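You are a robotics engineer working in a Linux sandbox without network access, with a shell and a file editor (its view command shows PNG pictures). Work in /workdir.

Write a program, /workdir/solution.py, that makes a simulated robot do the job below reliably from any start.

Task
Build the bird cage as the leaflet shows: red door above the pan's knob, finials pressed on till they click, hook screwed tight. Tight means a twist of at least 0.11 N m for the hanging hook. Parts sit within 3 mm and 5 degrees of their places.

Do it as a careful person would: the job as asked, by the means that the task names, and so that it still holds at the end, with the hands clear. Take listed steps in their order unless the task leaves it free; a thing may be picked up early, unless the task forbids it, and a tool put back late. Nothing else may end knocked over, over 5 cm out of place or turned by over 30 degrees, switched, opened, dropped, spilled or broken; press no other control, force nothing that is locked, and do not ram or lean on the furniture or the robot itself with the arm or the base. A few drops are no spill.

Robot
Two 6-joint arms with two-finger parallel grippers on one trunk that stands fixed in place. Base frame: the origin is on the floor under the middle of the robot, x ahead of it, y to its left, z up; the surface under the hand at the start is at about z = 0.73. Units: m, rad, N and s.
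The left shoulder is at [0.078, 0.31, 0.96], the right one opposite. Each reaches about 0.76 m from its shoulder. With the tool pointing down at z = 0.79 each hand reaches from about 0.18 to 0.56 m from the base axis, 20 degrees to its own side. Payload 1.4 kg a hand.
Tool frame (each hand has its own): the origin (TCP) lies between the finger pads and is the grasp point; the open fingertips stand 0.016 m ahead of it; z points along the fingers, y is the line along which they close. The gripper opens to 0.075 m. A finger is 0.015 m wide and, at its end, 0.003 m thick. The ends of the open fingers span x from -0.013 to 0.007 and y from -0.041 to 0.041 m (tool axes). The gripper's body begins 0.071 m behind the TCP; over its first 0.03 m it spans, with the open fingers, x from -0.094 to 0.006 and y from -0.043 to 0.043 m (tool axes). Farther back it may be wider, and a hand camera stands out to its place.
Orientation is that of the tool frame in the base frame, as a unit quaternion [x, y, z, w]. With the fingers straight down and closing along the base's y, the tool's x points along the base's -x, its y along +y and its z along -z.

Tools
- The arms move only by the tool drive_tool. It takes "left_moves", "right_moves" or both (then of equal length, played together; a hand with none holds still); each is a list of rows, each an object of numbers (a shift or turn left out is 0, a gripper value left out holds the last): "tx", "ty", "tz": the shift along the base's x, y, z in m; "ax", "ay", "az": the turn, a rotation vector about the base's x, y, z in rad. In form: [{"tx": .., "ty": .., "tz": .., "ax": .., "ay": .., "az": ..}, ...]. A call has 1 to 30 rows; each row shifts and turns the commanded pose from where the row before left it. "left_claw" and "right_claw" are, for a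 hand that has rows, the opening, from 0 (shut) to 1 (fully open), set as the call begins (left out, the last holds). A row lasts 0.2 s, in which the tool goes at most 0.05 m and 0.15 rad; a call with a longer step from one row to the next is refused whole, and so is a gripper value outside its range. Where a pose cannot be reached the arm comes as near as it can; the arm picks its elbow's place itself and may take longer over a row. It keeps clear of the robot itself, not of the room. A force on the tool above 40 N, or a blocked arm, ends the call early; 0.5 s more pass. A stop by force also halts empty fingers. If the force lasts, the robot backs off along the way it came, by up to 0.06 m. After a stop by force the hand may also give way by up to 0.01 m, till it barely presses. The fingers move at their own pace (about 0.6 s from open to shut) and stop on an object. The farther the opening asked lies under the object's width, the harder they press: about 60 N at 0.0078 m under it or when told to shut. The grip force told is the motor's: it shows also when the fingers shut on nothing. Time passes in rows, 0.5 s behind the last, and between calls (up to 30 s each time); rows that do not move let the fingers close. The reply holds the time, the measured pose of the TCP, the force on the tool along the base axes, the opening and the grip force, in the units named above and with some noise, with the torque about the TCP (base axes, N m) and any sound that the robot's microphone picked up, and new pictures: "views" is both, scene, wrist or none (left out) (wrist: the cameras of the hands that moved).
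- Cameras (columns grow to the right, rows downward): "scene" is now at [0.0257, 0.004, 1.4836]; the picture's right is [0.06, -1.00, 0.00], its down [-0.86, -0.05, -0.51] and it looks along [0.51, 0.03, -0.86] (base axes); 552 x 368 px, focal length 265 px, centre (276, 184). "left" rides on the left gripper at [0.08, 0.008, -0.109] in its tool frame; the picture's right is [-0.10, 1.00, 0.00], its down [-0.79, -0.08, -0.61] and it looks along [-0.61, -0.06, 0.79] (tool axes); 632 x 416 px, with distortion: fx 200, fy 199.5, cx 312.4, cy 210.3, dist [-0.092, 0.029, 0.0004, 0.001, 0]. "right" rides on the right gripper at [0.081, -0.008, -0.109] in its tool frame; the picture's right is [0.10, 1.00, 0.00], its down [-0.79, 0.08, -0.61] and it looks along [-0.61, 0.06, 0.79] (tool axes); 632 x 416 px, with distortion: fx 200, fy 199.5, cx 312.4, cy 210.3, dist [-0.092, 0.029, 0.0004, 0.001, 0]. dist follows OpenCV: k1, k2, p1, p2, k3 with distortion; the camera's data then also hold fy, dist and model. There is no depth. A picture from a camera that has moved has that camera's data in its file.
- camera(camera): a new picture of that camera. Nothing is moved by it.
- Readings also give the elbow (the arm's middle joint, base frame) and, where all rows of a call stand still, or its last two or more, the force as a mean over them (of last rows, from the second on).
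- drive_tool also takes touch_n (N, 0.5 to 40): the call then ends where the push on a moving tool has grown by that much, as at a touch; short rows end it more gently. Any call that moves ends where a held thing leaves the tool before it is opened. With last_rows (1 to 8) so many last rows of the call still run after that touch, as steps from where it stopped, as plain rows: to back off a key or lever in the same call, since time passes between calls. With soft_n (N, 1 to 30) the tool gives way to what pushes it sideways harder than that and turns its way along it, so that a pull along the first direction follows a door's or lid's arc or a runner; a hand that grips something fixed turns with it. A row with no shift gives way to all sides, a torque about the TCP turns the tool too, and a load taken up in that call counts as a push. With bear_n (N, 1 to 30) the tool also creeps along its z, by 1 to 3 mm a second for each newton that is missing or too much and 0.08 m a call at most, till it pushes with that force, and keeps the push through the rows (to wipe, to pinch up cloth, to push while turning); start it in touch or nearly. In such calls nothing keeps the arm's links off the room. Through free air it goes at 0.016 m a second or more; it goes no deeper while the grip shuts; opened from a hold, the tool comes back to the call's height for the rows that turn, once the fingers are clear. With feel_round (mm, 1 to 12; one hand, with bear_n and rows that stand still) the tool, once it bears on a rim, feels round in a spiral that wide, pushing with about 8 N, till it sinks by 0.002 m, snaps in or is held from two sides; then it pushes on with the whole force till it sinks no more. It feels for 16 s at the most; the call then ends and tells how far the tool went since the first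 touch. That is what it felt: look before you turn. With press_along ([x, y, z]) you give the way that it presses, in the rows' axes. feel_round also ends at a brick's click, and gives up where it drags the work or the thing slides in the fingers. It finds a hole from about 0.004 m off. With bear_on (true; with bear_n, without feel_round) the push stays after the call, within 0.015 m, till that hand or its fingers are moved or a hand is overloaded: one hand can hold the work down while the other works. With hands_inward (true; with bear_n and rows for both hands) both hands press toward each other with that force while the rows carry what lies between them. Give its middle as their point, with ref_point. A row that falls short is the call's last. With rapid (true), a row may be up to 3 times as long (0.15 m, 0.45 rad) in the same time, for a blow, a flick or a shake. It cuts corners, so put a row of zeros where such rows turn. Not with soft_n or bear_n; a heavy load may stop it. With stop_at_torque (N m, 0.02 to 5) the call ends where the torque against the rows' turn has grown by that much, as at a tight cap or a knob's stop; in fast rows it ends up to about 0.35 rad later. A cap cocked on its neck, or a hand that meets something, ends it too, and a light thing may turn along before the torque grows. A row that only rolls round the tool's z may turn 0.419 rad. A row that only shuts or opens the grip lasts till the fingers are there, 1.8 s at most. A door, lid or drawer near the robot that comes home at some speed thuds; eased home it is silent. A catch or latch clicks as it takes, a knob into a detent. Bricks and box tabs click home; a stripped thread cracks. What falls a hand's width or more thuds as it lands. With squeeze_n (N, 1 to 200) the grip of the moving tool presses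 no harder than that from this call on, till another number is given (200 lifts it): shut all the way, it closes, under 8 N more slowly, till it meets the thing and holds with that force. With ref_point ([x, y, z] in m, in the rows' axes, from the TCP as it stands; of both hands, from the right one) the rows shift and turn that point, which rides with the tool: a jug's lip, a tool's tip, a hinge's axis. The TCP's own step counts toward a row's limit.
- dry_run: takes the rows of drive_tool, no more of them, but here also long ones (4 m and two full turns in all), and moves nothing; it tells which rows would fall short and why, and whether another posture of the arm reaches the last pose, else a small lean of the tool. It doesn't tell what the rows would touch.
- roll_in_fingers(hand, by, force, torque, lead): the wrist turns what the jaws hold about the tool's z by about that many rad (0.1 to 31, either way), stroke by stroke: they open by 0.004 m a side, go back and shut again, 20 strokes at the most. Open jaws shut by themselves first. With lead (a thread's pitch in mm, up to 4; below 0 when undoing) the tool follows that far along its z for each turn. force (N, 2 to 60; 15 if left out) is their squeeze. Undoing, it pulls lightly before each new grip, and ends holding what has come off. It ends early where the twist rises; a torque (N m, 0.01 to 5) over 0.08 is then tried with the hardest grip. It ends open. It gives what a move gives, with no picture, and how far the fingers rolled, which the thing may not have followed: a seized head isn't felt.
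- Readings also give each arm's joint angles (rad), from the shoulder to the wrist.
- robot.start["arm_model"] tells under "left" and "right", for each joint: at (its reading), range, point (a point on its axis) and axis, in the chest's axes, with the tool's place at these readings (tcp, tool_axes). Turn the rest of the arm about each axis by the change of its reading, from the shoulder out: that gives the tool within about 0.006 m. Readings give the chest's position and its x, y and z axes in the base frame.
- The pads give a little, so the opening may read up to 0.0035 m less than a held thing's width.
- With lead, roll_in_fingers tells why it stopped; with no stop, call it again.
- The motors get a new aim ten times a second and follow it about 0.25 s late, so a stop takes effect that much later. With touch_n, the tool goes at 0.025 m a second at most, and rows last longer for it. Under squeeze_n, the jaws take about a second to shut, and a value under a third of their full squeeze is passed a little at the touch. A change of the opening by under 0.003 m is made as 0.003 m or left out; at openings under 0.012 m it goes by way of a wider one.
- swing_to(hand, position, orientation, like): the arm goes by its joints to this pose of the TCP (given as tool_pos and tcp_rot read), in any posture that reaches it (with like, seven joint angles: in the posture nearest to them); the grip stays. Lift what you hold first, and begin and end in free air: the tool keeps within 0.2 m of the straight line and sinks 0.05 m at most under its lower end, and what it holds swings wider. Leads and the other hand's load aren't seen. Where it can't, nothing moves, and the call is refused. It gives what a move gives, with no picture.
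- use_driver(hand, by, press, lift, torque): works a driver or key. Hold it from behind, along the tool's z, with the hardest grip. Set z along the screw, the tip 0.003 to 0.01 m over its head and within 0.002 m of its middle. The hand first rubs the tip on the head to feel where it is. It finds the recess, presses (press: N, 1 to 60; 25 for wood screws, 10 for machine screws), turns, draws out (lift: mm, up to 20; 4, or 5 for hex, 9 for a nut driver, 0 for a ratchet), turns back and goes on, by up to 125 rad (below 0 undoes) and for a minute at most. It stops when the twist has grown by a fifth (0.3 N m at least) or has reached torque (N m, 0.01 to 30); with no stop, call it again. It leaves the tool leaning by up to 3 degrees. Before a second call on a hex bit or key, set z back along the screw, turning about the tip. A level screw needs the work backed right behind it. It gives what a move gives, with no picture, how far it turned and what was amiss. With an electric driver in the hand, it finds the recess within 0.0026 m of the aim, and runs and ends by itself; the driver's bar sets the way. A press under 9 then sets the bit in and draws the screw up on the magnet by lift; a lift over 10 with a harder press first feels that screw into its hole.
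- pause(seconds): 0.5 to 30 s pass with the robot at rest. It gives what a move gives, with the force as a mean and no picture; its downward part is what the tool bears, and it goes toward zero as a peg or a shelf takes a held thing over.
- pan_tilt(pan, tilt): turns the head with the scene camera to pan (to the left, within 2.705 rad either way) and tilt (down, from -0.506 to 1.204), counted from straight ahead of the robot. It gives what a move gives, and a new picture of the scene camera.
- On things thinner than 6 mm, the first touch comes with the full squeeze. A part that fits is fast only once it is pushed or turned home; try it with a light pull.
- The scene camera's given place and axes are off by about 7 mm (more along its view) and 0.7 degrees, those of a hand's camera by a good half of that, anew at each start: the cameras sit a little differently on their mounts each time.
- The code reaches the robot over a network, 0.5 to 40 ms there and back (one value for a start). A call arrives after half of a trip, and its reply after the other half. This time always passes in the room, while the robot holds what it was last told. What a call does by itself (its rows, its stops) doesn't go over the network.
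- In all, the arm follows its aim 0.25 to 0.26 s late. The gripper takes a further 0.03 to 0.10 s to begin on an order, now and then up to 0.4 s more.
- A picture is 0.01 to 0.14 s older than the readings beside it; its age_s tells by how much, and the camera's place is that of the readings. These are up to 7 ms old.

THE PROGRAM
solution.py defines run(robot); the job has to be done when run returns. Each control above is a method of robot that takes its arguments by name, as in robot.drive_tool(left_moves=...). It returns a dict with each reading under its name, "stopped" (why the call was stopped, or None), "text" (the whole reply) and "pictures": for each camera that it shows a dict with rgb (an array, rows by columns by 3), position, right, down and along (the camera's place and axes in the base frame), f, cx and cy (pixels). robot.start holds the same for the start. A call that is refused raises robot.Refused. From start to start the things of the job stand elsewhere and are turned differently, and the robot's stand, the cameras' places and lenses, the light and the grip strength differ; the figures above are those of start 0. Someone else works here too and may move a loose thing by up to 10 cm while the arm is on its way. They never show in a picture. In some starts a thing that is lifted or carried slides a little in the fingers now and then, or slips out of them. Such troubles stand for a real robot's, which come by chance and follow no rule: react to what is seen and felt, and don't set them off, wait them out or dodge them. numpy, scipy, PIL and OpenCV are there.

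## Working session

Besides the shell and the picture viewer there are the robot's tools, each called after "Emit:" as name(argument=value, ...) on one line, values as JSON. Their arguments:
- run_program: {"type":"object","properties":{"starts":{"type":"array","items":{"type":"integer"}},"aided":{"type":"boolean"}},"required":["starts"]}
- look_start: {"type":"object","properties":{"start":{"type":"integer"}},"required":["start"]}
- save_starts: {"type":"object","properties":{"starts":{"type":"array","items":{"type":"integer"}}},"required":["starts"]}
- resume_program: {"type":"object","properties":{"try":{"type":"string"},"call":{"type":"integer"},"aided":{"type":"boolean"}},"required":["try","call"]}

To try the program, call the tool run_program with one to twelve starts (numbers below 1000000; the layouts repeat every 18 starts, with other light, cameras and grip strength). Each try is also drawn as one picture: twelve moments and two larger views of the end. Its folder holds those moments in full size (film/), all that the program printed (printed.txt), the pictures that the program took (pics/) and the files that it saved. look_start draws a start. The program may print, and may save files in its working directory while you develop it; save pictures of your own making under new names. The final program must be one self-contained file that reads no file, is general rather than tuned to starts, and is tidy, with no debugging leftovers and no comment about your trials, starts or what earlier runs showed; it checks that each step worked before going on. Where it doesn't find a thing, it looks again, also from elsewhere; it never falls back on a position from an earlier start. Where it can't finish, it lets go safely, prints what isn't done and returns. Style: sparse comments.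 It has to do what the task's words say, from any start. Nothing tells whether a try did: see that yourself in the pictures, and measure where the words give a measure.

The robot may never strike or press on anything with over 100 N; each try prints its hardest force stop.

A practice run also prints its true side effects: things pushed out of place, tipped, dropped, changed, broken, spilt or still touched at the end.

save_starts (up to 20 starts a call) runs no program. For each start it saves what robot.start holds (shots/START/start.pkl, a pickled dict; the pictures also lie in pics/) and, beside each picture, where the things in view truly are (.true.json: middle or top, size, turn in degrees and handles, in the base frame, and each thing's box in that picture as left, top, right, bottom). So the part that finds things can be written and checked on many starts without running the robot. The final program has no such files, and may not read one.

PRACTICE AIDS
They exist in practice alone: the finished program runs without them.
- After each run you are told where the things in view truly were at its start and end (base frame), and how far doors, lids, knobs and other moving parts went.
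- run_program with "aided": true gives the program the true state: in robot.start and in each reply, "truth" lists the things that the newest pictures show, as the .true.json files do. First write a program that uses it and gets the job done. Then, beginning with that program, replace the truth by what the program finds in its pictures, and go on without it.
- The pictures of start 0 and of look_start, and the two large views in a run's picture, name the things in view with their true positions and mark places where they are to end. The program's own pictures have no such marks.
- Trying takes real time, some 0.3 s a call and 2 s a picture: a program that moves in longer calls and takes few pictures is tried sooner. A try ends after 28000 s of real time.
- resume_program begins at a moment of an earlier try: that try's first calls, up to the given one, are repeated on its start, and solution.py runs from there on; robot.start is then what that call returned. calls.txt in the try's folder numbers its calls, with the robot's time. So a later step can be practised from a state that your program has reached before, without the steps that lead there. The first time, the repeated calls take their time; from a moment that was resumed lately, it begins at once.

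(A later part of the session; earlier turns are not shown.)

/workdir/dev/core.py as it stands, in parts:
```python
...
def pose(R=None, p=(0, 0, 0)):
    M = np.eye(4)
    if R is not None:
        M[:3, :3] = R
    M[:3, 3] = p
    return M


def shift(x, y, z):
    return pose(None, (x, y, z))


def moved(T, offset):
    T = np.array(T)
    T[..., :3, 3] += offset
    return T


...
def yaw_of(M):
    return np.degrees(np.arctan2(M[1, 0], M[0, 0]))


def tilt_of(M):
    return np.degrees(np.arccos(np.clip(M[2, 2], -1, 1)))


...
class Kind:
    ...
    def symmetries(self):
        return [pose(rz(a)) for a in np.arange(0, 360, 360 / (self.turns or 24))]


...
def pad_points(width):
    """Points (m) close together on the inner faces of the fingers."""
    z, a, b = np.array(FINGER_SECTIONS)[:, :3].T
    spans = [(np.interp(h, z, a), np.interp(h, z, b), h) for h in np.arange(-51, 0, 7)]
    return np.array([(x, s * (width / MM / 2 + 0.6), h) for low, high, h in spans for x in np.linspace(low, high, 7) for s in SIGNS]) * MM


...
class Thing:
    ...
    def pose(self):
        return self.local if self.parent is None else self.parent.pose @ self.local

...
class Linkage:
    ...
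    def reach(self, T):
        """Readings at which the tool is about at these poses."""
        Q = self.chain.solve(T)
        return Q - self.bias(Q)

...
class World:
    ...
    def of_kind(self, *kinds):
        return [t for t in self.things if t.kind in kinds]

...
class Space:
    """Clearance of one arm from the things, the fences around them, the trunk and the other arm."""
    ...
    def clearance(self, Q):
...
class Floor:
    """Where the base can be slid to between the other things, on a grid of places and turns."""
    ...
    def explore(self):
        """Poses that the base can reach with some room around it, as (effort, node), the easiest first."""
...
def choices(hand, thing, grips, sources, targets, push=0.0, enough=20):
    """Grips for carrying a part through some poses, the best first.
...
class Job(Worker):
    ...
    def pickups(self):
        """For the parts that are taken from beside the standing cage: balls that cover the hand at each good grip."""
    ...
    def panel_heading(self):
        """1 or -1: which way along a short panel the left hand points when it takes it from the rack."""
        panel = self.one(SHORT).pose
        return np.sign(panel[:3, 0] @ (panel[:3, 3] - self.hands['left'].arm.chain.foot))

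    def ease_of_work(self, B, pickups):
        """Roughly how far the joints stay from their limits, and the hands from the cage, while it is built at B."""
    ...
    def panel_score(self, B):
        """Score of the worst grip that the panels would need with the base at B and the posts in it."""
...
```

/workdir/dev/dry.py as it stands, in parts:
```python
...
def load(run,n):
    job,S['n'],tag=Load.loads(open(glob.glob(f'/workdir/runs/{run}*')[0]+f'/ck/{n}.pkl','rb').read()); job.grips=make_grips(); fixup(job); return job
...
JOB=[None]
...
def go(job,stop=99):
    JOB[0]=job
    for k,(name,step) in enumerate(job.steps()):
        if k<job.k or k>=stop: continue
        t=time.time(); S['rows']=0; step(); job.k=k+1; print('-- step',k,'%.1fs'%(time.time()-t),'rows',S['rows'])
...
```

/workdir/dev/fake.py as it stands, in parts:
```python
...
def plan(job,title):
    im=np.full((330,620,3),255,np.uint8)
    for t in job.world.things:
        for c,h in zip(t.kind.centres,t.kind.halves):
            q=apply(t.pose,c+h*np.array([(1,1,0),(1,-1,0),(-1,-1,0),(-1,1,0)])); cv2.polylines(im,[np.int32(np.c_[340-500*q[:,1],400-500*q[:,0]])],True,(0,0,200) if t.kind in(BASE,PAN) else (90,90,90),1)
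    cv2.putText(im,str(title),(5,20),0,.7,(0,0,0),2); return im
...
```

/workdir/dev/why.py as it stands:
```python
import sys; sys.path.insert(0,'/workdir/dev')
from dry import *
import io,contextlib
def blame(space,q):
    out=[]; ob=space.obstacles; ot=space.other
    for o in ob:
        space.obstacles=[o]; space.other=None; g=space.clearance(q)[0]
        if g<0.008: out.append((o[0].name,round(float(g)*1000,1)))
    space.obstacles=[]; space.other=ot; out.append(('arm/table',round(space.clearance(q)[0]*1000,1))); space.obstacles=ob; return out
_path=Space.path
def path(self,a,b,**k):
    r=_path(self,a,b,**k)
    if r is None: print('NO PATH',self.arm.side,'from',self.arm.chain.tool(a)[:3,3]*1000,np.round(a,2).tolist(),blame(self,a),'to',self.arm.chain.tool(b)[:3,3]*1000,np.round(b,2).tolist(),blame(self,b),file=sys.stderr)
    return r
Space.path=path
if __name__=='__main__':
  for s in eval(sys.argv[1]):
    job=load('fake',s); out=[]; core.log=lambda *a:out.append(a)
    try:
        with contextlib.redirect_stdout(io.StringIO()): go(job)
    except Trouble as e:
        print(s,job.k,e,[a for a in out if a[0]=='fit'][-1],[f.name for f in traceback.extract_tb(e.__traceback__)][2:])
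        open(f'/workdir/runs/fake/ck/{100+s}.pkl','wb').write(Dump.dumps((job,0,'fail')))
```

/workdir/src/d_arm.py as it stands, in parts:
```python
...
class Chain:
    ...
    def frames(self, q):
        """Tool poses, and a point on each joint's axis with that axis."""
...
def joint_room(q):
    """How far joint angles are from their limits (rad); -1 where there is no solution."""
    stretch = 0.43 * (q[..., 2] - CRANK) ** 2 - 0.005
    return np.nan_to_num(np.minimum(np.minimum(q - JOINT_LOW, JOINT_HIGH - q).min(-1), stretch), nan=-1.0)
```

```bash
cd /workdir && cat dev/alldry.py dev/fake.py; cat src/b_parts.py
```

```text
import sys; sys.path.insert(0,'/workdir/dev')
from dry import *
for s in eval(sys.argv[1]):
    job=load('fake',s); out=[]; core.log=lambda *a:out.append(a); t=time.time()
    import io,contextlib
    try:
        with contextlib.redirect_stdout(io.StringIO()): go(job,int(sys.argv[2]) if len(sys.argv)>2 else 99)
        res='ok'
    except Trouble as e: res=f'FAIL step {job.k}: {e}'
    B=job.one(BASE).pose
    fits=[a for a in out if a[0]=='fit']
    print(s,res,'%.0fs'%(time.time()-t),'base',(B[:2,3]*1000).round(),round(yaw_of(B)),'ease %.2f'%job.ease_of_work(B,[]),[a[2:] for a in out if a[0]=='work pose'][-1:],'slides',sum(a[0]=='slid' for a in out),'picks',len(fits),'early' if len(fits)>1 and fits[1][1]=='grate' and min(i for i,a in enumerate(out) if a is fits[1])<max([0]+[i for i,a in enumerate(out) if a[0]=='slid']) else '','told',sum(a[0]=='told' for a in out),'relays',sum(a[0]=='relay' for a in out),'low',[(a[1],float(a[3])) for a in fits if a[3]<-0.2],flush=True)
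"""Worlds for all layouts from the saved truth, for dry runs."""
import sys; sys.path.insert(0,'/workdir/dev')
from dry import *
import json
NAMES={'cage base':BASE,'sliding pan':PAN,'floor grate':GRATE,'cage roof':ROOF,'feed cup':CUP,'grooved post':POST,'door panel':DOOR,'plain long panel':LONG,'short panel':SHORT,'perch':PERCH}
class Fake:
    class Refused(Exception): pass
def make(s):
    r=Fake(); r.start=pickle.load(open(f'/workdir/shots/{s}/start.pkl','rb')); T={}
    for f in glob.glob(f'/workdir/shots/{s}/pics/*.true.json'):
        for t in json.load(open(f))['things']: T[t['name'],tuple(t['centre'])]=t
    job=Job(r); S['job']=job; w=job.world; P={}
    for t in T.values():
        k=NAMES.get(t['name'])
        if k: P.setdefault(k,[]).append(pose(rz(t['yaw']),(*t['centre'][:2],0)))
    def add(k,M):
        th=w.add(k,w.table,M,spread(8, 8, 0.2, 0.1, 0.1, 4))
        for m,X,sd in CONTENTS.get(k,()): w.add(m,th,X,sd)
    for k in (BASE,PAN,GRATE,ROOF,CUP):
        for M in P.get(k,()): add(k,M@shift(0,.0122*(k is PAN),0))
    def mean(Ms): return np.mean([M[:3,3] for M in Ms],0)
    def axis(Ms): p=np.array([M[:2,3] for M in Ms]); d=p[p[:,1].argmax()]-p[p[:,1].argmin()]; return np.degrees(np.arctan2(d[1],d[0]))
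    add(BLOCK,pose(rz(axis(P[POST])),mean(P[POST])))
    add(REST,pose(P[PERCH][0][:3,:3]@rz(90),mean(P[PERCH])))
    add(RACK,P[LONG][0]@at(0,-26.1,0))
    for c in ('right','scene'):
        if job.missing():
            see=World.see; World.see=lambda *a:None; ta=Job.tell_apart; Job.tell_apart=lambda *a:None
            job.discover(Picture(c,r.start['pictures'][c])); World.see=see; Job.tell_apart=ta
    note=[k.name for k in job.missing()]
    if STRIP in job.missing(): add(STRIP,pose(rz(10),job.one(ROOF).local[:3,3]+(-0.02,-0.2,0)))
    while CUP in job.missing(): add(CUP,pose(None,job.one(GRATE).local[:3,3]+(0.05*len(w.of_kind(CUP)),-0.2,0)))
    job.set_fences(); job.k=1; job.patterns={}; job.rig.reply=None
    for h in job.hands.values(): h.arm.q=PARKED[h.side].copy(); h.goal=h.arm.q.copy()
    os.makedirs('/workdir/runs/fake/ck',exist_ok=True); open(f'/workdir/runs/fake/ck/{s}.pkl','wb').write(Dump.dumps((job,0,'fake'))); return job,note
def plan(job,title):
    im=np.full((330,620,3),255,np.uint8)
    for t in job.world.things:
        for c,h in zip(t.kind.centres,t.kind.halves):
            q=apply(t.pose,c+h*np.array([(1,1,0),(1,-1,0),(-1,-1,0),(-1,1,0)])); cv2.polylines(im,[np.int32(np.c_[340-500*q[:,1],400-500*q[:,0]])],True,(0,0,200) if t.kind in(BASE,PAN) else (90,90,90),1)
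    cv2.putText(im,str(title),(5,20),0,.7,(0,0,0),2); return im
if __name__=='__main__':
    ims=[]
    for s in range(18):
        job,note=make(s); print(s,note,round(job.front,3)); ims.append(plan(job,s))
    cv2.imwrite('/workdir/v/a.png',np.vstack([np.hstack(ims[i:i+3]) for i in range(0,18,3)]))


# ---------------------------------------------------------------- the kit (mm)

SIGNS = (-1, 1)
QUARTERS = np.array([(a, b, 0) for a in SIGNS for b in SIGNS])


class Kind:
    """Shape of a part. Blocks (x0, x1, y0, y1, z0, z1, corner radius) stand in for it in clearance checks."""

    def __init__(self, name, solids, blocks, turns, plain=(), mass=0.03):
        self.name, self.turns, self.mass = name, turns, mass
        self.mesh = Mesh(solids, plain)
        blocks = np.array([tuple(b) + (0,) * (7 - len(b)) for b in blocks], float) * MM
        self.centres = (blocks[:, 0:6:2] + blocks[:, 1:6:2]) / 2
        self.halves = np.abs(blocks[:, 0:6:2] - blocks[:, 1:6:2]) / 2
        self.radii = blocks[:, 6]
        self.low, self.high = (self.centres - self.halves).min(0), (self.centres + self.halves).max(0)
        points = []
        for centre, half, radius in zip(self.centres, self.halves, self.radii):
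            grid = np.stack(np.meshgrid(*(np.linspace(-h, h, 2 + int(h / 0.009)) for h in half)), -1).reshape(-1, 3)
            grid = grid[(np.abs(grid) > half - 1e-6).any(1)]
            if radius:
                grid[:, :2] = unit(grid[:, :2]) * np.minimum(np.linalg.norm(grid[:, :2], axis=1, keepdims=True), radius)
            points.append(centre + grid)
        self.points = np.concatenate(points)

    def distance(self, P):
        x, y, z = (np.abs(P[:, k] - self.centres[:, k, None]) - self.halves[:, k, None] for k in range(3))
        r = self.radii[:, None]
        flat = np.sqrt(np.maximum(x + r, 0) ** 2 + np.maximum(y + r, 0) ** 2) - r
        return np.sqrt((np.maximum(flat, 0) ** 2 + np.maximum(z, 0) ** 2).min(0))

    def symmetries(self):
        return [pose(rz(a)) for a in np.arange(0, 360, 360 / (self.turns or 24))]


def boxes(blocks, stuff):
    return [solid for b in blocks for solid in box(*b, stuff)]


def drum(r, z0, z1, x=0):
    return x - r, x + r, -r, r, z0, z1, r


def make_base():
    floor, back, beam = (-103, 103, -83, 83, 0, 7.2), (-77, 77, 59, 83, 7.2, 45.8), (-77, 77, -83, -59, 27.2, 45.8)
    sides = [(s * 77, s * 103, -83, 83, 7.2, 45.8) for s in SIGNS]
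    ledges = [(s * 71.4, s * 77, -59, 59, 28.8, 37) for s in SIGNS]
    walls = [(s * a, s * b, -83, 83, 7.2, 45.8) for s in SIGNS for a, b in ((77, 83.8), (96.2, 103))]
    walls += [(s * 83.8, s * 96.2, a, b, 7.2, 45.8) for s in SIGNS for a, b in ((-83, -76.2), (-63.8, 63.8), (76.2, 83))]
    return Kind('base', boxes([floor, back, beam] + walls + ledges, WOOD), [floor, back, beam] + sides + ledges, 1, mass=0.5)


def make_pan():
    board, knob = (-85, 85, -75.3, -70.8, 0.8, 19), (-10.2, 10.2, -93.5, -75.3, 3.8, 16.3)
    tray = loft([rect(-74, 74, -70.9, 69.2, 0), rect(-74, 74, -70.9, 69.2, 15.6),
                 rect(-73, 73, -70.85, 68.2, 15.6), rect(-73, 73, -70.85, 68.2, 2.4)], STEEL)
    walls = [(s * 73, s * 74, -71, 69, 0, 15.6) for s in SIGNS] + [(-74, 74, 68, 69, 0, 15.6), (-74, 74, -71, 69, 0, 2.4)]
    return Kind('pan', tray + box(*board, WOOD) + box(*knob, BRASS), walls + [board, knob], 1, mass=0.15)


def make_grate():
    solids = boxes([(-67.3, 67.3, 13.1 * i - 1.8, 13.1 * i + 1.8, 0.5, 4.6) for i in range(-3, 4)], CANE)
    for s in SIGNS:
        solids += boxes([(s * 67.3, s * 76.2, -58.2, 58.2, 0, 5.5), (-67.3, 67.3, s * 50.5, s * 58.2, 0, 5.5)], CANE)
        solids += lathe([(20.7, 7), (20.7, 16), (16.8, 16), (16.8, 7)], WOOD, (40 * s, 0), closed=False)
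    discs = [solid for s in SIGNS for solid in lathe([(20.5, 4.6), (20.5, 7)], CANE, (40 * s, 0))]
    return Kind('grate', solids, [(-76, 76, -58, 58, 0, 5.5)] + [drum(20.7, 5, 16, 40 * s) for s in SIGNS], 2, discs, 0.05)


def make_cup():
    profile = [(15.5, 0), (17.2, 20), (17.5, 24.3), (18, 30), (16.5, 30), (14, 2)]
    return Kind('cup', lathe(profile, [CHINA, BLUE, CHINA, CHINA, CHINA], n=24), [drum(18, 0, 30)], 0)


def make_post():
    solids = boxes([(-6, 6, -6, 6, 31.8, 171.3), (-5.9, 5.9, -5.9, 5.9, 0, 31.8)], WOOD)
    solids += boxes([(a * 3.8, a * 10.7, b * 3.8, b * 10.7, 31.8, 171.3) for a in SIGNS for b in SIGNS], WOOD)
    solids += lathe([(3.9, 171.3), (3.9, 188.8), (2, 193)], CANE, n=14)
    return Kind('post', solids, [(-10.7, 10.7, -10.7, 10.7, 32, 171), (-6, 6, -6, 6, 0, 32), drum(4, 171, 193)], 4, mass=0.04)


def make_panel(name, half, bars, pitch, extra=(), blocks=(), turns=2):
    frame = [(s * (half - 9.9), s * half, -2.9, 2.9, 0, 139) for s in SIGNS]
    frame += [(9.9 - half, half - 9.9, -2.9, 2.9, a, b) for a, b in ((0, 14.3), (78.6, 86), (125.6, 139))]
    rods = [solid for i in range(bars) for solid in
            lathe([(1.6, 14.3), (1.6, 125.6)], CANE, ((i - (bars - 1) / 2) * pitch, 0), n=4)]
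    return Kind(name, boxes(frame, CANE) + list(extra), [(-half, half, -2.9, 2.9, 0, 139)] + list(blocks), turns, rods, 0.04)


def make_short():
    cradles = [(x + a, x + b, 2.9, 14.7, z0, z1) for x in (-28, 28)
               for a, b, z0, z1 in ((-8.6, 8.6, 78.4, 86.4), (-8.6, -6, 86.4, 95.5), (6, 8.6, 86.4, 95.5))]
    return make_panel('short panel', 63.5, 8, 12, boxes(cradles, WOOD), cradles, 1)


def make_door():
    frame = [(s * 25, s * 30, -2.6, 2.6, 15, 72) for s in SIGNS] + [(-25, 25, -2.6, 2.6, a, a + 5) for a in (15, 67)]
    return make_panel('door panel', 83.5, 11, 12.3, boxes(frame, RED))


def make_roof():
    solids = box(-103, 103, -83, 83, 0, 8.2, WOOD) + loft([rect(-72.3, 72.3, -60, 60, 8.2), rect(-10, 10, -8, 8, 32.5)], CANE)
    solids += lathe([(13.9, 30), (13.9, 46.8)], WOOD) + lathe([(2.4, 46.8), (2.4, 57.5)], BRASS, n=10)
    for x in (-90, 90):
        for y in (-70, 70):
            solids += lathe([(4.6, 8.2), (4.6, 8.3)], ANY, (x, y), n=12)
    steps = [(-x, x, -0.83 * x, 0.83 * x, 8, z) for x, z in ((62, 15), (45, 22), (28, 28))]
    return Kind('roof', solids, [(-103, 103, -83, 83, 0, 8.2), drum(13.9, 28, 46.8), drum(2.5, 47, 58)] + steps, 2, mass=0.2)


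def make_hook():
    arc = [(13.8 * np.cos(a), 0, 42.1 + 13.8 * np.sin(a)) for a in np.radians(np.linspace(-50, 180, 9))]
    wire = [(0, 0, 19.6), (0, 0, 26.3)] + arc
    solids = placed(lathe([(12.7, 0), (12.7, 15), (3, 19.6)], BRASS, n=8), rz(22.5))
    solids += [solid for a, b in zip(wire, wire[1:]) for solid in rod(a, b, 2.1, BRASS)]
    return Kind('hook', solids, [drum(12, 0, 17), (-16, 16, -2, 2, 28, 58), drum(3, 17, 28)], 1)


def make_holder(name, blocks, turns=2):
    return Kind(name, boxes(blocks, SLATE), blocks, turns)


BASE, PAN, GRATE, CUP, POST, ROOF, HOOK = (make() for make in (make_base, make_pan, make_grate, make_cup, make_post, make_roof, make_hook))
SHORT, DOOR, LONG = make_short(), make_door(), make_panel('plain panel', 83.5, 11, 12.3)
PERCH = Kind('perch', placed(lathe([(4.9, -86), (4.9, 86)], BEECH, n=16), ry(90)), [(-86, 86, -4.9, 4.9, -4.9, 4.9)], 2)
FINIAL = Kind('finial', lathe([(8.9, 0), (8.9, 13.2), (4.2, 16.7), (8.3, 20.5), (6.3, 25.6), (3.7, 28.1), (1, 30)], IVORY, n=16),
              [drum(8.9, 0, 30)], 0)
CAGE = make_holder('cage', [(-103, 103, -83, 83, 0, 207)])
BLOCK = make_holder('post block', [(-100.3, 100.3, -27, 27, 0, 37.4)])
STRIP = make_holder('strip', [(-110, 110, -24.8, 24.8, 0, 7)], 1)
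REST = make_holder('perch rest', [(-59.4, 59.4, -32.2, 32.2, 0, 4.8)] + [
    (s * 54.8, s * 59.4, a, b, 4.8, 20.2) for s in SIGNS for a, b in ((-32.2, -25.5), (-14.5, 14.5), (25.5, 32.2))])
RACK = make_holder('rack', [(-85, 85, -100.4, 100.4, 0, 7.5)] + [
    (-85, 85, y + s * 3.9, y + s * 12.7, 7.5, 31) for y in 52.2 * np.arange(-1.5, 2) for s in SIGNS], 1)


def at(x, y, z, yaw=0):
    return pose(rz(yaw), np.multiply((x, y, z), MM))


def spread(x, y, z, roll, pitch, yaw):
    """Standard deviations given in mm and degrees."""
    return np.r_[np.multiply((x, y, z), MM), np.radians((roll, pitch, yaw))]


# What stands in each holder, and how loosely
CONTENTS = {
    BLOCK: [(POST, at(x, 0, 5.8), spread(0.7, 0.7, 0.4, 0.7, 0.7, 5)) for x in (-78, -26, 26, 78)],
    RACK: [(kind, at(0, 52.2 * (i - 1.5), 7.7), spread(3, 0.6, 0.3, 1.5, 0.2, 0.4)) for i, kind in enumerate((SHORT, SHORT, LONG, DOOR))],
    REST: [(PERCH, at(0, y, 20.6), spread(3, 0.7, 0.5, 0.01, 0.3, 0.5)) for y in (-20, 20)],
    STRIP: [(FINIAL, at(x, 0, 7), spread(3, 3, 0.3, 0.3, 0.3, 0.01)) for x in (-88, -46, -4, 38)]
    + [(HOOK, at(86, 0, 7, -90), spread(3, 3, 0.3, 0.3, 0.3, 15))],
}


# ---------------------------------------------------------------- the hand (tool frame, mm)

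# Sections of a finger: z, from x, to x, thickness, share of that thickness at the back
FINGER_SECTIONS = ((-51.3, -47.6, 7.1, 23.3, 0.3), (-11.7, -26.8, 6.8, 7.3, 0.4), (12, -9.2, 7.5, 2.4, 0.7), (15.9, -4, 6.2, 2.5, 0.7))
FINGER_RINGS = np.array([[(a, 0.6, z), (b, 0.6, z), (b, 0.6 + t, z), (a, 0.6 + k * t, z)] for z, a, b, t, k in FINGER_SECTIONS])
OPEN_WIDTH = 0.075


def make_finger(side):
    rings = FINGER_RINGS if side > 0 else FINGER_RINGS[:, ::-1] * (1, -1, 1)
    triangles = [([q[0], q[i], q[i + 1], q[i + 1]], s) for q, s in loft(rings, BLACK)[0] for i in (1, 2)]
    return Mesh([triangles], box(-60, 13, 0, side * 25, -73, -49, BLACK))


FINGER_MESHES = [make_finger(s) for s in SIGNS]
PALM_MESH = Mesh([], boxes([(-94, 8, -46, 46, -84, -70), (-50, 12, -24, 24, -75, -57)], BLACK)
                 + lathe([(33, -200), (33, -80)], BLACK, (-44.5, 0), n=10))
LINK_MESH = Mesh([], lathe([(55, -40), (55, 290)], ANY, n=8))


def pad_points(width):
    """Points (m) close together on the inner faces of the fingers."""
    z, a, b = np.array(FINGER_SECTIONS)[:, :3].T
    spans = [(np.interp(h, z, a), np.interp(h, z, b), h) for h in np.arange(-51, 0, 7)]
    return np.array([(x, s * (width / MM / 2 + 0.6), h) for low, high, h in spans for x in np.linspace(low, high, 7) for s in SIGNS]) * MM


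@cache
def hand_balls(width):
    """Centres and radii (m) of balls that cover the hand."""
    rings = [a + (b - a) * t for a, b, n in zip(FINGER_RINGS, FINGER_RINGS[1:], (3, 3, 1)) for t in np.arange(n) / n]
    rings += [FINGER_RINGS[-1], np.array([(-58, 0.6, -66), (13, 0.6, -66), (13, 24, -66), (-58, 18, -66)])]
    skin = [r[i] + (r[j] - r[i]) * t for r in rings for i, j in ((0, 1), (3, 2)) for t in np.linspace(0, 1, 2 + int((r[1, 0] - r[0, 0]) / 14))]
    skin = np.c_[np.array(skin) + (0, width / MM / 2, 0), np.zeros(len(skin))]
    balls = [(x, y, -80, 10) for x in np.linspace(-85, 0, 5) for y in np.linspace(-36, 36, 5)]
    balls += [(x, y, -68, 10) for x in (-42, -20, 2) for y in (-14, 14)]
    balls += [(-44.5, 0, z, 36) for z in (-112, -140, -168)]
    balls += [(84, 0, -114, 22)] + [(x, 0, -132 + 0.2 * x, 12) for x in (0, 20, 40, 60)]
    return np.r_[skin, skin * (1, -1, 1, 1), balls] * MM
```

```bash
cd /workdir && export OMP_NUM_THREADS=1 && cat > dev/x11.py <<'EOF'
import sys; sys.path.insert(0,'/workdir/dev')
from why import *
from fake import plan
core.log=lambda *a:None
ims=[]
for s in (13,17,8,0):
    job=load('fake',s); JOB[0]=job
    with contextlib.redirect_stdout(io.StringIO()): go(job,3)
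    base=job.one(BASE); pk=job.pickups()
    im=plan(job,s)
    for ign,col in (([job.one(GRATE)],(0,160,0)),([],(255,0,0))):
        floor=Floor(job.world,base,job.front,ign)
        pl=[tuple(floor.nodes[n,[0,1,3]]) for e,n in floor.explore()]
        pl=[p for p in pl if p[0]<.52 and abs(p[2]-270)<20]
        for p in pl: cv2.circle(im,(int(340-500*p[1]),int(400-500*p[0])),1,col,-1)
    ims.append(im)
    print(s,'rack',job.one(RACK).pose[:2,3].round(3),round(yaw_of(job.one(RACK).pose)),'front',round(job.front,3),'heading',job.panel_heading())
    for yaw in (255,270,285):
      print('yaw',yaw)
      for x in (.46,.43,.40,.37):
        row=[]
        for y in (.12,.08,.04,0,-.04,-.08):
            B=pose(rz(yaw),(x,y,TABLE_Z)); row.append('%5.2f/%5.2f'%(job.ease_of_work(B,pk),job.panel_score(B)))
        print(x,' '.join(row))
cv2.imwrite('/workdir/v/a.png',np.vstack([np.hstack(ims[:2]),np.hstack(ims[2:])]))
EOF
time python3 dev/x11.py
```

```text
13 rack [0.5 0.5] -22 front 0.238 heading 1.0
yaw 255
0.46 -1.00/-1.00 -0.99/-1.00 -0.95/-1.00 -0.97/-1.00 -0.94/-1.00 -0.94/-1.00
0.43 -0.99/-1.00 -0.94/-1.00 -0.95/-1.00 -0.93/-1.00 -0.94/-1.00 -0.93/-1.00
0.4 -0.93/-1.00 -0.92/-1.00 -0.80/-1.00 -0.33/-1.00 -0.93/-1.00 -0.93/-1.00
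0.37 -0.92/-1.00 -0.86/-1.00 -0.75/-1.00  0.04/-1.00 -0.17/-0.25 -0.42/-1.00
yaw 270
0.46 -0.97/-1.00 -0.95/-1.00  0.17/-1.00 -0.77/-1.00 -0.90/-1.00 -0.95/-1.00
0.43 -0.96/-1.00  0.14/-1.00  0.36/-1.00 -0.10/-0.17 -0.89/-0.32 -0.90/-1.00
0.4 -0.92/-1.00  0.17/-1.00  0.42/-1.00 -0.09/-0.06 -0.89/-0.21 -0.89/-1.00
0.37 -0.91/-1.00  0.19/-1.00  0.40/-1.00 -0.09/ 0.00 -0.09/-0.16 -0.10/-1.00
yaw 285
0.46 -0.95/-1.00 -0.93/-1.00  0.20/-0.25 -0.94/-1.00 -0.94/-1.00 -0.94/-1.00
0.43 -0.94/-1.00  0.22/-1.00  0.29/-0.17 -0.10/-1.00 -0.93/-1.00 -0.93/-1.00
0.4  0.13/-1.00  0.33/-1.00  0.41/-0.04 -0.10/-1.00 -0.81/-1.00 -0.93/-1.00
0.37  0.25/-1.00  0.44/-1.00  0.48/ 0.03  0.03/-0.27 -0.76/-1.00 -0.87/-1.00
17 rack [0.6 0.5] -34 front 0.335 heading 1.0
yaw 255
0.46 -1.01/-1.00 -0.99/-1.00 -0.95/-1.00 -0.96/-1.00 -0.91/-1.00 -0.92/-1.00
0.43 -1.00/-1.00 -0.94/-1.00 -0.94/-1.00 -0.92/-1.00 -0.91/-1.00 -0.91/-1.00
0.4 -0.95/-1.00 -0.92/-1.00 -0.79/-1.00  0.13/-1.00 -0.91/-1.00 -0.91/-1.00
0.37 -0.93/-1.00 -0.86/-1.00 -0.75/-1.00  0.24/-1.00  0.26/-1.00  0.20/-1.00
yaw 270
0.46 -0.98/-1.00 -0.95/-1.00  0.17/-1.00 -0.76/-1.00  0.08/-1.00 -0.94/-1.00
0.43 -0.97/-1.00  0.14/-1.00  0.36/-1.00  0.17/-1.00  0.34/-1.00  0.13/-1.00
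0.4 -0.93/-1.00  0.17/-1.00  0.42/-1.00  0.32/-1.00  0.42/-1.00  0.17/-1.00
0.37 -0.92/-1.00  0.19/-1.00  0.40/-1.00  0.44/-1.00  0.40/-1.00  0.19/-1.00
yaw 285
0.46 -0.96/-1.00 -0.93/-1.00  0.20/-1.00 -0.93/-1.00 -0.92/-1.00 -0.92/-1.00
0.43 -0.95/-1.00  0.21/-1.00  0.29/-1.00  0.15/-1.00 -0.91/-1.00 -0.92/-1.00
0.4 -0.05/-1.00  0.32/-1.00  0.41/-1.00  0.20/-1.00 -0.79/-1.00 -0.91/-1.00
0.37  0.25/-1.00  0.44/-1.00  0.48/-1.00  0.25/-1.00 -0.75/-1.00 -0.86/-1.00
8 rack [0.5 0.3] 12 front 0.219 heading 1.0
yaw 255
0.46 -1.04/-1.00 -1.03/-1.00 -0.99/-1.00 -0.98/-1.00 -0.94/-1.00 -0.92/-1.00
0.43 -1.04/-1.00 -0.99/-1.00 -0.99/-1.00 -0.96/-1.00 -0.93/-1.00 -0.91/-1.00
0.4 -0.97/-1.00 -0.97/-1.00 -0.94/-1.00 -0.92/-1.00 -0.92/-1.00 -0.91/-1.00
0.37 -0.96/-1.00 -0.90/-1.00 -0.78/-1.00 -0.48/-1.00 -0.25/-0.25  0.20/-1.00
yaw 270
0.46 -1.01/-1.00 -0.99/-1.00 -0.93/-1.00 -0.94/-1.00 -0.66/-1.00 -0.93/-1.00
0.43 -1.01/-1.00 -0.93/-1.00 -0.92/-1.00 -0.91/-0.17 -0.65/-0.32  0.14/-1.00
0.4 -0.96/-1.00 -0.71/-1.00 -0.70/-1.00 -0.70/-0.06 -0.64/-0.21  0.17/-1.00
0.37 -0.95/-1.00 -0.48/-1.00 -0.48/-1.00 -0.47/ 0.00 -0.13/-0.16  0.18/-1.00
yaw 285
0.46 -0.99/-1.00 -0.98/-1.00 -0.92/-0.25 -0.94/-1.00 -0.94/-1.00 -0.92/-1.00
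0.43 -0.98/-1.00 -0.92/-1.00 -0.92/-0.17 -0.92/-1.00 -0.94/-1.00 -0.92/-1.00
0.4 -0.92/-1.00 -0.91/-1.00 -0.59/-0.04 -0.48/-1.00 -0.81/-1.00 -0.92/-1.00
0.37 -0.48/-1.00 -0.48/-1.00 -0.47/ 0.03 -0.48/-0.27 -0.76/-1.00 -0.86/-1.00
0 rack [0.6 0.4] 16 front 0.316 heading 1.0
yaw 255
0.46 -1.01/-1.00 -0.99/-1.00 -0.95/-1.00 -0.96/-1.00 -0.93/-1.00 -0.93/-1.00
0.43 -1.00/-1.00 -0.94/-1.00 -0.94/-1.00 -0.92/-1.00 -0.91/-1.00 -0.92/-1.00
0.4 -0.94/-1.00 -0.92/-1.00 -0.79/-1.00  0.13/-1.00 -0.91/-1.00 -0.91/-1.00
0.37 -0.92/-1.00 -0.86/-1.00 -0.75/-1.00  0.24/-1.00  0.26/-0.25  0.20/-1.00
yaw 270
0.46 -0.98/-1.00 -0.95/-1.00  0.17/-1.00 -0.76/-1.00 -0.11/-1.00 -0.95/-1.00
0.43 -0.97/-1.00  0.14/-1.00  0.36/-1.00  0.17/-0.17  0.14/-0.32 -0.32/-1.00
0.4 -0.93/-1.00  0.17/-1.00  0.41/-1.00  0.32/-0.06  0.42/-0.21  0.09/-1.00
0.37 -0.92/-1.00  0.19/-1.00  0.40/-1.00  0.44/ 0.00  0.40/-0.16  0.19/-1.00
yaw 285
0.46 -0.95/-1.00 -0.93/-1.00  0.20/-0.25 -0.76/-1.00 -0.92/-1.00 -0.93/-1.00
0.43 -0.95/-1.00  0.22/-1.00  0.29/-0.17  0.15/-1.00 -0.91/-1.00 -0.92/-1.00
0.4 -0.04/-1.00  0.33/-1.00  0.41/-0.04  0.20/-1.00 -0.79/-1.00 -0.91/-1.00
0.37  0.25/-1.00  0.44/-1.00  0.48/ 0.03  0.25/-0.27 -0.75/-1.00 -0.86/-1.00
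real	1m34.712s
user	1m32.037s
sys	0m0.422s
```

```bash
cd /workdir && export OMP_NUM_THREADS=1 && cat > dev/x12.py <<'EOF'
import sys; sys.path.insert(0,'/workdir/dev')
from why import *
core.log=lambda *a:None
def d(c): return '%d/%d/t%d/d%d(%.2f)'%(c.frame[0,3]*1000,yaw_of(c.frame),180-tilt_of(c.pose),(c.frame[2,3]-c.pose[2,3])*1000,c.score)
for s in eval(sys.argv[1]):
    job=load('fake',s); JOB[0]=job
    left,right=job.hands.values()
    print('== layout',s)
    for p in job.world.of_kind(POST): p.local=p.local@shift(0,0,-1)
    for kind in (SHORT,LONG,DOOR):
      for panel in job.world.of_kind(kind):
        g=job.grips[kind]; src=[panel.pose,moved(panel.pose,g.lift*UP)]
        c=choices(left,panel,g,[],[(None,src)],enough=99)
        print(kind.name,(panel.pose[:2,3]*1000).round(),round(yaw_of(panel.pose)),len(c),[d(x) for x in c[:6]])
EOF
python3 dev/x12.py "[13,17,8]"
```

```text
== layout 13
short panel [468. 400.] -22 83 ['-50/0/t35/d6(0.25)', '-35/0/t35/d6(0.25)', '-18/0/t35/d6(0.25)', '0/0/t35/d6(0.25)', '18/0/t35/d6(0.25)', '35/0/t35/d6(0.25)']
short panel [487. 449.] -22 83 ['-50/0/t35/d6(0.25)', '-35/0/t35/d6(0.25)', '-18/0/t35/d6(0.25)', '0/0/t35/d6(0.25)', '18/0/t35/d6(0.25)', '35/0/t35/d6(0.25)']
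plain panel [507. 497.] -22 73 ['-50/0/t35/d6(0.25)', '-35/0/t35/d6(0.25)', '-18/0/t35/d6(0.25)', '0/0/t35/d6(0.25)', '18/0/t35/d6(0.25)', '35/0/t35/d6(0.25)']
door panel [527. 545.] -22 49 ['-18/0/t35/d6(0.25)', '0/0/t35/d6(0.25)', '0/0/t45/d7(0.22)', '18/0/t45/d7(0.22)', '35/0/t45/d7(0.22)', '-50/0/t25/d5(0.21)']
== layout 17
short panel [527. 390.] -34 81 ['-50/0/t35/d6(0.25)', '-35/0/t35/d6(0.25)', '-18/0/t35/d6(0.25)', '0/0/t35/d6(0.25)', '18/0/t35/d6(0.25)', '35/0/t35/d6(0.25)']
short panel [556. 434.] -34 72 ['-50/0/t35/d6(0.25)', '-35/0/t35/d6(0.25)', '-18/0/t35/d6(0.25)', '0/0/t35/d6(0.25)', '18/0/t35/d6(0.25)', '35/0/t35/d6(0.23)']
plain panel [585. 477.] -34 44 ['-50/0/t45/d7(0.22)', '-35/0/t45/d7(0.22)', '-18/0/t45/d7(0.22)', '0/0/t45/d7(0.19)', '-18/0/t54/d8(0.19)', '0/0/t54/d8(0.19)']
door panel [614. 520.] -34 3 ['35/0/t65/d2(-0.05)', '18/0/t65/d10(-0.08)', '18/0/t54/d8(-0.28)']
== layout 8
short panel [525. 238.] 12 81 ['-50/0/t35/d6(0.25)', '-35/0/t35/d6(0.25)', '-18/0/t35/d6(0.25)', '0/0/t35/d6(0.25)', '18/0/t35/d6(0.25)', '35/0/t35/d6(0.25)']
short panel [514. 289.] 12 83 ['-50/0/t35/d6(0.25)', '-35/0/t35/d6(0.25)', '-18/0/t35/d6(0.25)', '0/0/t35/d6(0.25)', '18/0/t35/d6(0.25)', '35/0/t35/d6(0.25)']
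plain panel [503. 340.] 12 77 ['-50/0/t35/d6(0.25)', '-35/0/t35/d6(0.25)', '-18/0/t35/d6(0.25)', '0/0/t35/d6(0.25)', '18/0/t35/d6(0.25)', '35/0/t35/d6(0.25)']
door panel [492. 391.] 12 77 ['-50/0/t35/d6(0.25)', '-35/0/t35/d6(0.25)', '-18/0/t35/d6(0.25)', '0/0/t35/d6(0.25)', '18/0/t35/d6(0.25)', '35/0/t35/d6(0.25)']
```

View /workdir/v/a.png

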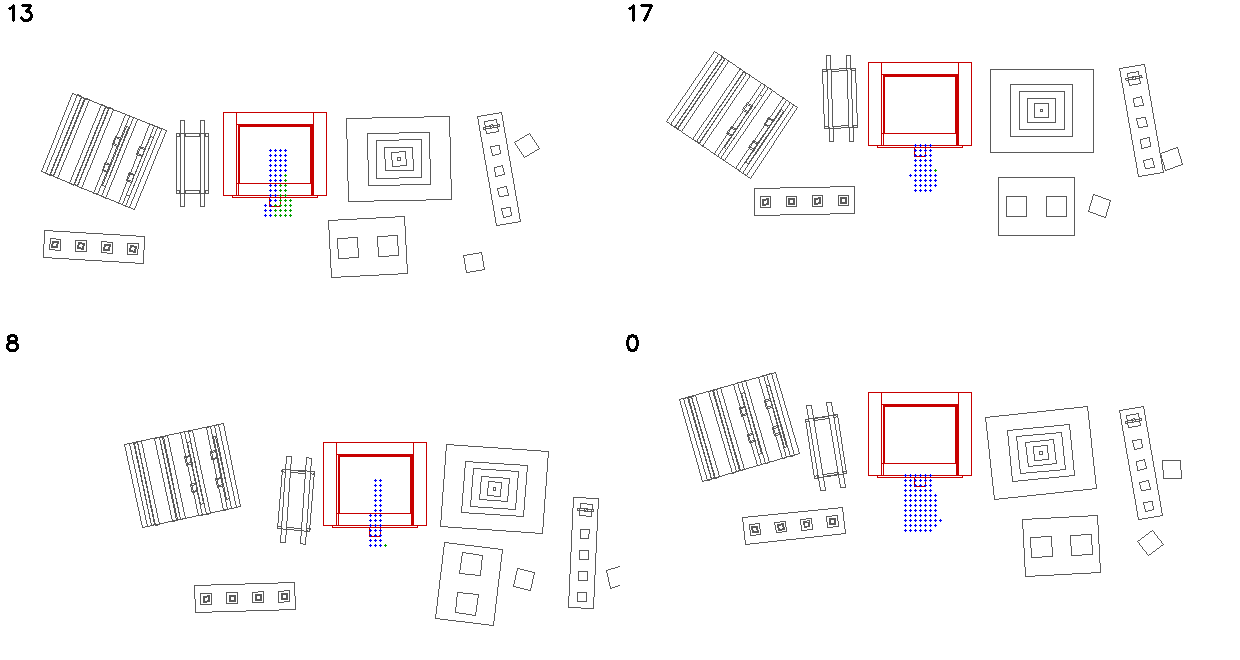

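```bash
cd /workdir && export OMP_NUM_THREADS=1 && sed -n 1,88p src/d_arm.py | grep -n "JOINT_LOW\|JOINT_HIGH\|def joint_room" -A1 | head -20; cat > dev/x13.py <<'EOF'
import sys; sys.path.insert(0,'/workdir/dev')
from why import *
core.log=lambda *a:None
def table(s,Bs,cases):
    job=load('fake',s); JOB[0]=job
    left,right=job.hands.values()
    base,posts=job.one(BASE),job.world.of_kind(POST)
    for t in job.world.of_kind(PAN,GRATE): t.local=t.local@shift(0,0,-1)
    for p,seat in zip(posts,SEATS[POST]): p.parent,p.local=base,seat
    for x,y,yaw in Bs:
        B=pose(rz(yaw),(x,y,TABLE_Z)); base.parent,base.local=None,B
        for side,kind,k in cases:
            hand=job.hands[side]; g=job.grips[kind]; seat=SEATS[kind][k]; panel=job.one(kind)
            sp=Space(job.world,hand.arm,g.opening,[panel],pad_points(g.width),alone=True)
            out=[]
            for turn in kind.symmetries()[:1]:
                depth=WAYS_IN[kind].depth
                T=np.array([moved(B@seat@turn,h*UP)@g.poses for h in (0,depth/2,depth+.03)]); Q=hand.arm.reach(T)
                room=joint_room(Q)
                for i in range(len(g.poses)):
                    if room[:,i].min()>-0.15:
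                        gap=sp.clearance(Q[0,i])[0]
                        if gap>-0.001: out.append((round(180-tilt_of(g.poses[i])),round(g.frames[i,0,3]*1000),round(yaw_of(g.frames[i])),round(g.costs[i],2),room[:,i].round(2).tolist(),round(gap*1000,1)))
            print((x,y,yaw),side,kind.name,k)
            for t in sorted({o[0] for o in out}):
                oo=[o for o in out if o[0]==t]
                print('   tilt',t,'room',oo[0][4],' '.join('%d/%d%s:%.0f'%(o[1],o[2],'s' if o[3]-0.003*abs(t-35)>.04 else '',o[5]) for o in oo))
if __name__=='__main__':
    table(13,[(.37,.12,270),(.37,.10,285),(.43,.05,277),(.37,0,270)],[('right',SHORT,0),('right',SHORT,1)])
    table(8,[(.37,-.07,263),(.37,0,270),(.43,.05,277)],[('left',LONG,0),('left',DOOR,0),('left',SHORT,1)])
EOF
python3 dev/x13.py
```

```text
7:JOINT_LOW = np.array([-1.7, -1.5, 0.37, -1.536, -1.4, -2.059])
8:JOINT_HIGH = np.array([1.7, 2.0, 2.85, 1.536, 1.4, 2.059])
9-STIFFNESS = np.array([70.0, 70.0, 70.0, 11.0, 10.0, 9.0])
--
85:def joint_room(q):
86-    """How far joint angles are from their limits (rad); -1 where there is no solution."""
--
88:    return np.nan_to_num(np.minimum(np.minimum(q - JOINT_LOW, JOINT_HIGH - q).min(-1), stretch), nan=-1.0)
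(0.37, 0.12, 270) right short panel 0
(0.37, 0.12, 270) right short panel 1
   tilt 25 room [0.68, 0.42, -0.09] -50/0:0 -35/0:3
   tilt 35 room [0.67, 0.54, 0.09] -50/0s:0 -35/0s:0 -35/0:0 -18/0s:13 -18/0:10 0/0s:25 0/0:21 18/0s:28 18/0:24 35/0:8
   tilt 45 room [0.65, 0.65, 0.36] -35/0:-1 -18/0s:4 -18/0:4 0/0s:14 0/0:11 18/0s:26 18/0:22 35/0s:11 35/0:5
   tilt 55 room [0.58, 0.58, 0.57] -35/0:-0 -18/0s:0 -18/0:1 0/0s:4 18/0s:11 18/0:10 35/0s:9 35/0:3
   tilt 65 room [0.43, 0.43, 0.43] -35/0:0 -18/0s:0 -18/0:-0 18/0:6 35/0s:5
(0.37, 0.1, 285) right short panel 0
   tilt 55 room [0.47, 0.38, 0.03] 18/180:-1
   tilt 65 room [0.52, 0.43, 0.11] -35/180s:5 -18/180:6 18/180:-0
(0.37, 0.1, 285) right short panel 1
   tilt 25 room [0.81, 0.54, 0.07] -50/0s:0 -50/0:0 -35/0s:6 -35/0:3 -18/0s:21 -18/0:18 0/0:31
   tilt 35 room [0.8, 0.77, 0.35] -50/0s:0 -50/0:0 -35/0s:0 -35/0:0 -18/0s:13 -18/0:10 0/0s:25 0/0:21 18/0s:28 18/0:24 35/0s:13 35/0:8
   tilt 45 room [0.75, 0.75, 0.61] -50/0s:0 -50/0:0 -35/0s:0 -35/0:0 -18/0s:4 -18/0:4 0/0s:14 0/0:11 18/0s:26 18/0:22 35/0s:11 35/0:5
   tilt 55 room [0.61, 0.7, 0.7] -50/0s:0 -50/0:0 -35/0s:0 -35/0:0 -18/0s:0 -18/0:1 0/0s:4 18/0s:11 18/0:10 35/0s:9 35/0:3
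   tilt 65 room [0.45, 0.61, 0.66] -50/0s:0 -50/0:0 -35/0s:0 -35/0:0 -18/0s:0 -18/0:-0 18/0:6 35/0s:5
(0.43, 0.05, 277) right short panel 0
   tilt 55 room [0.55, 0.37, 0.01] 18/180s:0 18/180:1 35/180s:0 35/180:0 50/180s:0 50/180:0
   tilt 65 room [0.57, 0.42, 0.11] -35/180s:5 -18/180:6 18/180s:0 18/180:-0 35/180s:0 35/180:0 50/180s:0 50/180:0
(0.43, 0.05, 277) right short panel 1
   tilt 25 room [0.81, 0.54, 0.07] -50/0s:0 -50/0:0 -35/0s:6 -35/0:3 -18/0s:21 -18/0:18
   tilt 35 room [0.96, 0.77, 0.35] -50/0s:0 -50/0:0 -35/0s:0 -35/0:0 -18/0s:13 -18/0:10 0/0s:25 0/0:21 18/0s:28 18/0:24 35/0s:13 35/0:8
   tilt 45 room [0.79, 0.91, 0.61] -50/0s:0 -50/0:0 -35/0s:0 -35/0:0 -18/0s:4 -18/0:4 0/0s:14 0/0:11 18/0s:26 18/0:22 35/0s:11 35/0:5
   tilt 55 room [0.62, 0.8, 0.83] -50/0s:0 -50/0:0 -35/0s:0 -35/0:0 -18/0s:0 -18/0:1 0/0s:4 18/0s:11 18/0:10 35/0s:9 35/0:3
   tilt 65 room [0.46, 0.62, 0.73] -50/0s:0 -50/0:0 -35/0s:0 -35/0:0 -18/0s:0 -18/0:-0 18/0:6 35/0s:5
(0.37, 0, 270) right short panel 0
   tilt 45 room [0.62, 0.41, 0.02] 0/180:11 18/180s:4 18/180:4 35/180:-1
   tilt 55 room [0.62, 0.51, 0.13] -35/180s:9 -35/180:3 -18/180s:11 -18/180:10 0/180s:4 18/180s:0 18/180:1 35/180:-0
   tilt 65 room [0.48, 0.48, 0.36] -35/180s:5 -18/180:6 18/180s:0 18/180:-0 35/180:0
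(0.37, 0, 270) right short panel 1
   tilt 15 room [0.67, 0.4, -0.04] -50/0s:0 -50/0:0 -35/0s:11 -35/0:8 -18/0s:27 -18/0:25 0/0s:40 0/0:40 18/0:24
   tilt 25 room [0.83, 0.55, 0.14] -50/0s:0 -50/0:0 -35/0s:6 -35/0:3 -18/0s:21 -18/0:18 0/0s:36 0/0:31 18/0s:30 18/0:27 35/0s:13 35/0:11 50/0s:2 50/0:0
   tilt 35 room [0.68, 0.71, 0.31] -50/0s:0 -35/0s:0 -35/0:0 -18/0s:13 -18/0:10 0/0s:25 0/0:21 18/0s:28 18/0:24 35/0s:13 35/0:8 50/0s:1
   tilt 45 room [0.56, 0.77, 0.56] -35/0:-1 -18/0s:4 -18/0:4 0/0s:14 0/0:11 18/0s:26 18/0:22 35/0s:11 35/0:5
   tilt 55 room [0.41, 0.61, 0.7] -35/0:-0 -18/0s:0 -18/0:1 0/0s:4 18/0s:11 18/0:10 35/0s:9 35/0:3
   tilt 65 room [0.27, 0.45, 0.56] -35/0:0 -18/0s:0 -18/0:-0 18/0:6 35/0s:5
(0.37, -0.07, 263) left plain panel 0
   tilt 55 room [0.53, 0.43, 0.05] -50/0s:0 -50/0:0 -35/0s:1 -35/0:-0 -18/0s:5 0/0:12
   tilt 65 room [0.37, 0.37, 0.25] -50/0s:0 -50/0:0 -35/0s:0 -35/0:-0 0/0s:-0 0/0:8 18/0s:2
(0.37, -0.07, 263) left door panel 0
   tilt 25 room [0.74, 0.47, 0.01] -50/0s:10 -50/0:8 -35/0s:24 -35/0:21 -18/0s:38 -18/0:33 0/0s:32 0/0:25 18/0:14
   tilt 35 room [0.92, 0.65, 0.22] -50/0s:4 -50/0:2 -35/0s:15 -35/0:13 -18/0s:26 -18/0:23 0/0s:27 0/0:22 18/0s:10 18/0:5
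   tilt 45 room [0.77, 0.77, 0.43] -50/0s:0 -50/0:0 -35/0s:6 -35/0:4 -18/0s:15 -18/0:12 0/0s:25 0/0:20 18/0s:8 18/0:2
   tilt 55 room [0.61, 0.61, 0.61] -50/0s:0 -50/0:0 -35/0s:1 -35/0:-0 -18/0s:5 0/0s:12 0/0:12 18/0s:6 18/0:0
   tilt 65 room [0.46, 0.46, 0.46] -50/0s:0 -50/0:0 -35/0s:0 -35/0:-0 0/0s:-0 0/0:8 18/0s:2
(0.37, -0.07, 263) left short panel 1
   tilt 55 room [0.49, 0.36, -0.04] -18/0s:0 -18/0:1
   tilt 65 room [0.44, 0.44, 0.22] -18/0s:0 -18/0:-0 18/0:6 35/0s:5
(0.37, 0, 270) left plain panel 0
   tilt 35 room [0.66, 0.43, -0.12] -50/0:2
   tilt 45 room [0.69, 0.55, 0.12] -50/0s:0 -50/0:0 -35/0s:6 -35/0:4 -18/0s:15 -18/0:12 0/0s:25 0/0:20 18/0s:8 18/0:2
   tilt 55 room [0.52, 0.52, 0.3] -50/0s:0 -50/0:0 -35/0s:1 -35/0:-0 -18/0s:5 0/0s:12 0/0:12 18/0s:6 18/0:0
   tilt 65 room [0.35, 0.35, 0.35] -50/0s:0 -50/0:0 -35/0s:0 -35/0:-0 0/0s:-0 0/0:8 18/0s:2
(0.37, 0, 270) left door panel 0
   tilt 15 room [0.64, 0.37, -0.07] -50/0s:16 -50/0:13 -35/0s:30 -35/0:27 -18/0s:40 -18/0:40 0/0:35
   tilt 25 room [0.8, 0.52, 0.1] -50/0s:10 -50/0:8 -35/0s:24 -35/0:21 -18/0s:38 -18/0:33 0/0s:32 0/0:25 18/0s:22 18/0:14 35/0s:18 35/0:10 50/0s:18 50/0:11
   tilt 35 room [0.76, 0.67, 0.27] -50/0s:4 -50/0:2 -35/0s:15 -35/0:13 -18/0s:26 -18/0:23 0/0s:27 0/0:22 18/0s:10 18/0:5
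   tilt 45 room [0.63, 0.77, 0.44] -50/0s:0 -50/0:0 -35/0s:6 -35/0:4 -18/0s:15 -18/0:12 0/0s:25 0/0:20 18/0s:8 18/0:2
   tilt 55 room [0.5, 0.6, 0.6] -50/0s:0 -50/0:0 -35/0s:1 -35/0:-0 -18/0s:5 0/0s:12 0/0:12 18/0s:6 18/0:0
   tilt 65 room [0.37, 0.44, 0.44] -50/0s:0 -50/0:0 -35/0s:0 -35/0:-0 0/0s:-0 0/0:8 18/0s:2
(0.37, 0, 270) left short panel 1
   tilt 45 room [0.58, 0.48, 0.08] -35/0:-1 -18/0s:4 -18/0:4 0/0:11
   tilt 55 room [0.53, 0.53, 0.26] -35/0:-0 -18/0s:0 -18/0:1 0/0s:4 18/0s:11 18/0:10 35/0s:9 35/0:3
   tilt 65 room [0.39, 0.39, 0.39] -35/0:0 -18/0s:0 -18/0:-0 18/0:6 35/0s:5
(0.43, 0.05, 277) left plain panel 0
   tilt 45 room [0.63, 0.41, -0.09] -50/0s:0 -50/0:0 -35/0:4 -18/0:12
   tilt 55 room [0.5, 0.5, 0.16] -50/0s:0 -50/0:0 -35/0s:1 -18/0s:5 0/0s:12 0/0:11 18/0s:6 18/0:0
   tilt 65 room [0.39, 0.39, 0.33] 0/0s:-0 0/0:8 18/0s:2
(0.43, 0.05, 277) left door panel 0
   tilt 15 room [0.61, 0.34, -0.12] -50/0s:16 -50/0:13 -35/0s:30 -35/0:27 -18/0:40
   tilt 25 room [0.76, 0.49, 0.06] -50/0s:10 -50/0:8 -35/0s:24 -35/0:21 -18/0s:38 -18/0:33 0/0s:32 0/0:25 18/0s:22 18/0:14 35/0s:18 35/0:10 50/0s:18 50/0:11
   tilt 35 room [0.84, 0.63, 0.22] -50/0s:4 -50/0:2 -35/0s:15 -35/0:13 -18/0s:26 -18/0:23 0/0s:27 0/0:22 18/0s:10 18/0:5
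   tilt 45 room [0.72, 0.74, 0.39] -50/0s:0 -50/0:0 -35/0s:6 -35/0:4 -18/0s:15 -18/0:12 0/0s:25 0/0:20 18/0s:8 18/0:2
   tilt 55 room [0.57, 0.57, 0.57] -50/0s:0 -50/0:0 -35/0s:1 -35/0:-0 -18/0s:5 0/0s:12 0/0:12 18/0s:6 18/0:0
   tilt 65 room [0.4, 0.4, 0.4] -50/0s:0 -50/0:0 -35/0s:0 -35/0:-0 0/0s:-0 0/0:8 18/0s:2
(0.43, 0.05, 277) left short panel 1
   tilt 45 room [0.7, 0.48, 0.07] -50/0s:0 -50/0:0 -35/0s:0 -35/0:0 -18/0s:4 -18/0:4 0/0:11
   tilt 55 room [0.55, 0.55, 0.25] -50/0s:0 -50/0:0 -35/0s:0 -35/0:0 -18/0s:0 -18/0:1 0/0s:4 18/0s:11 18/0:10 35/0s:9 35/0:3
   tilt 65 room [0.4, 0.4, 0.4] -50/0s:0 -50/0:0 -35/0s:0 -35/0:0 -18/0s:0 -18/0:-0 18/0:6 35/0s:5
```

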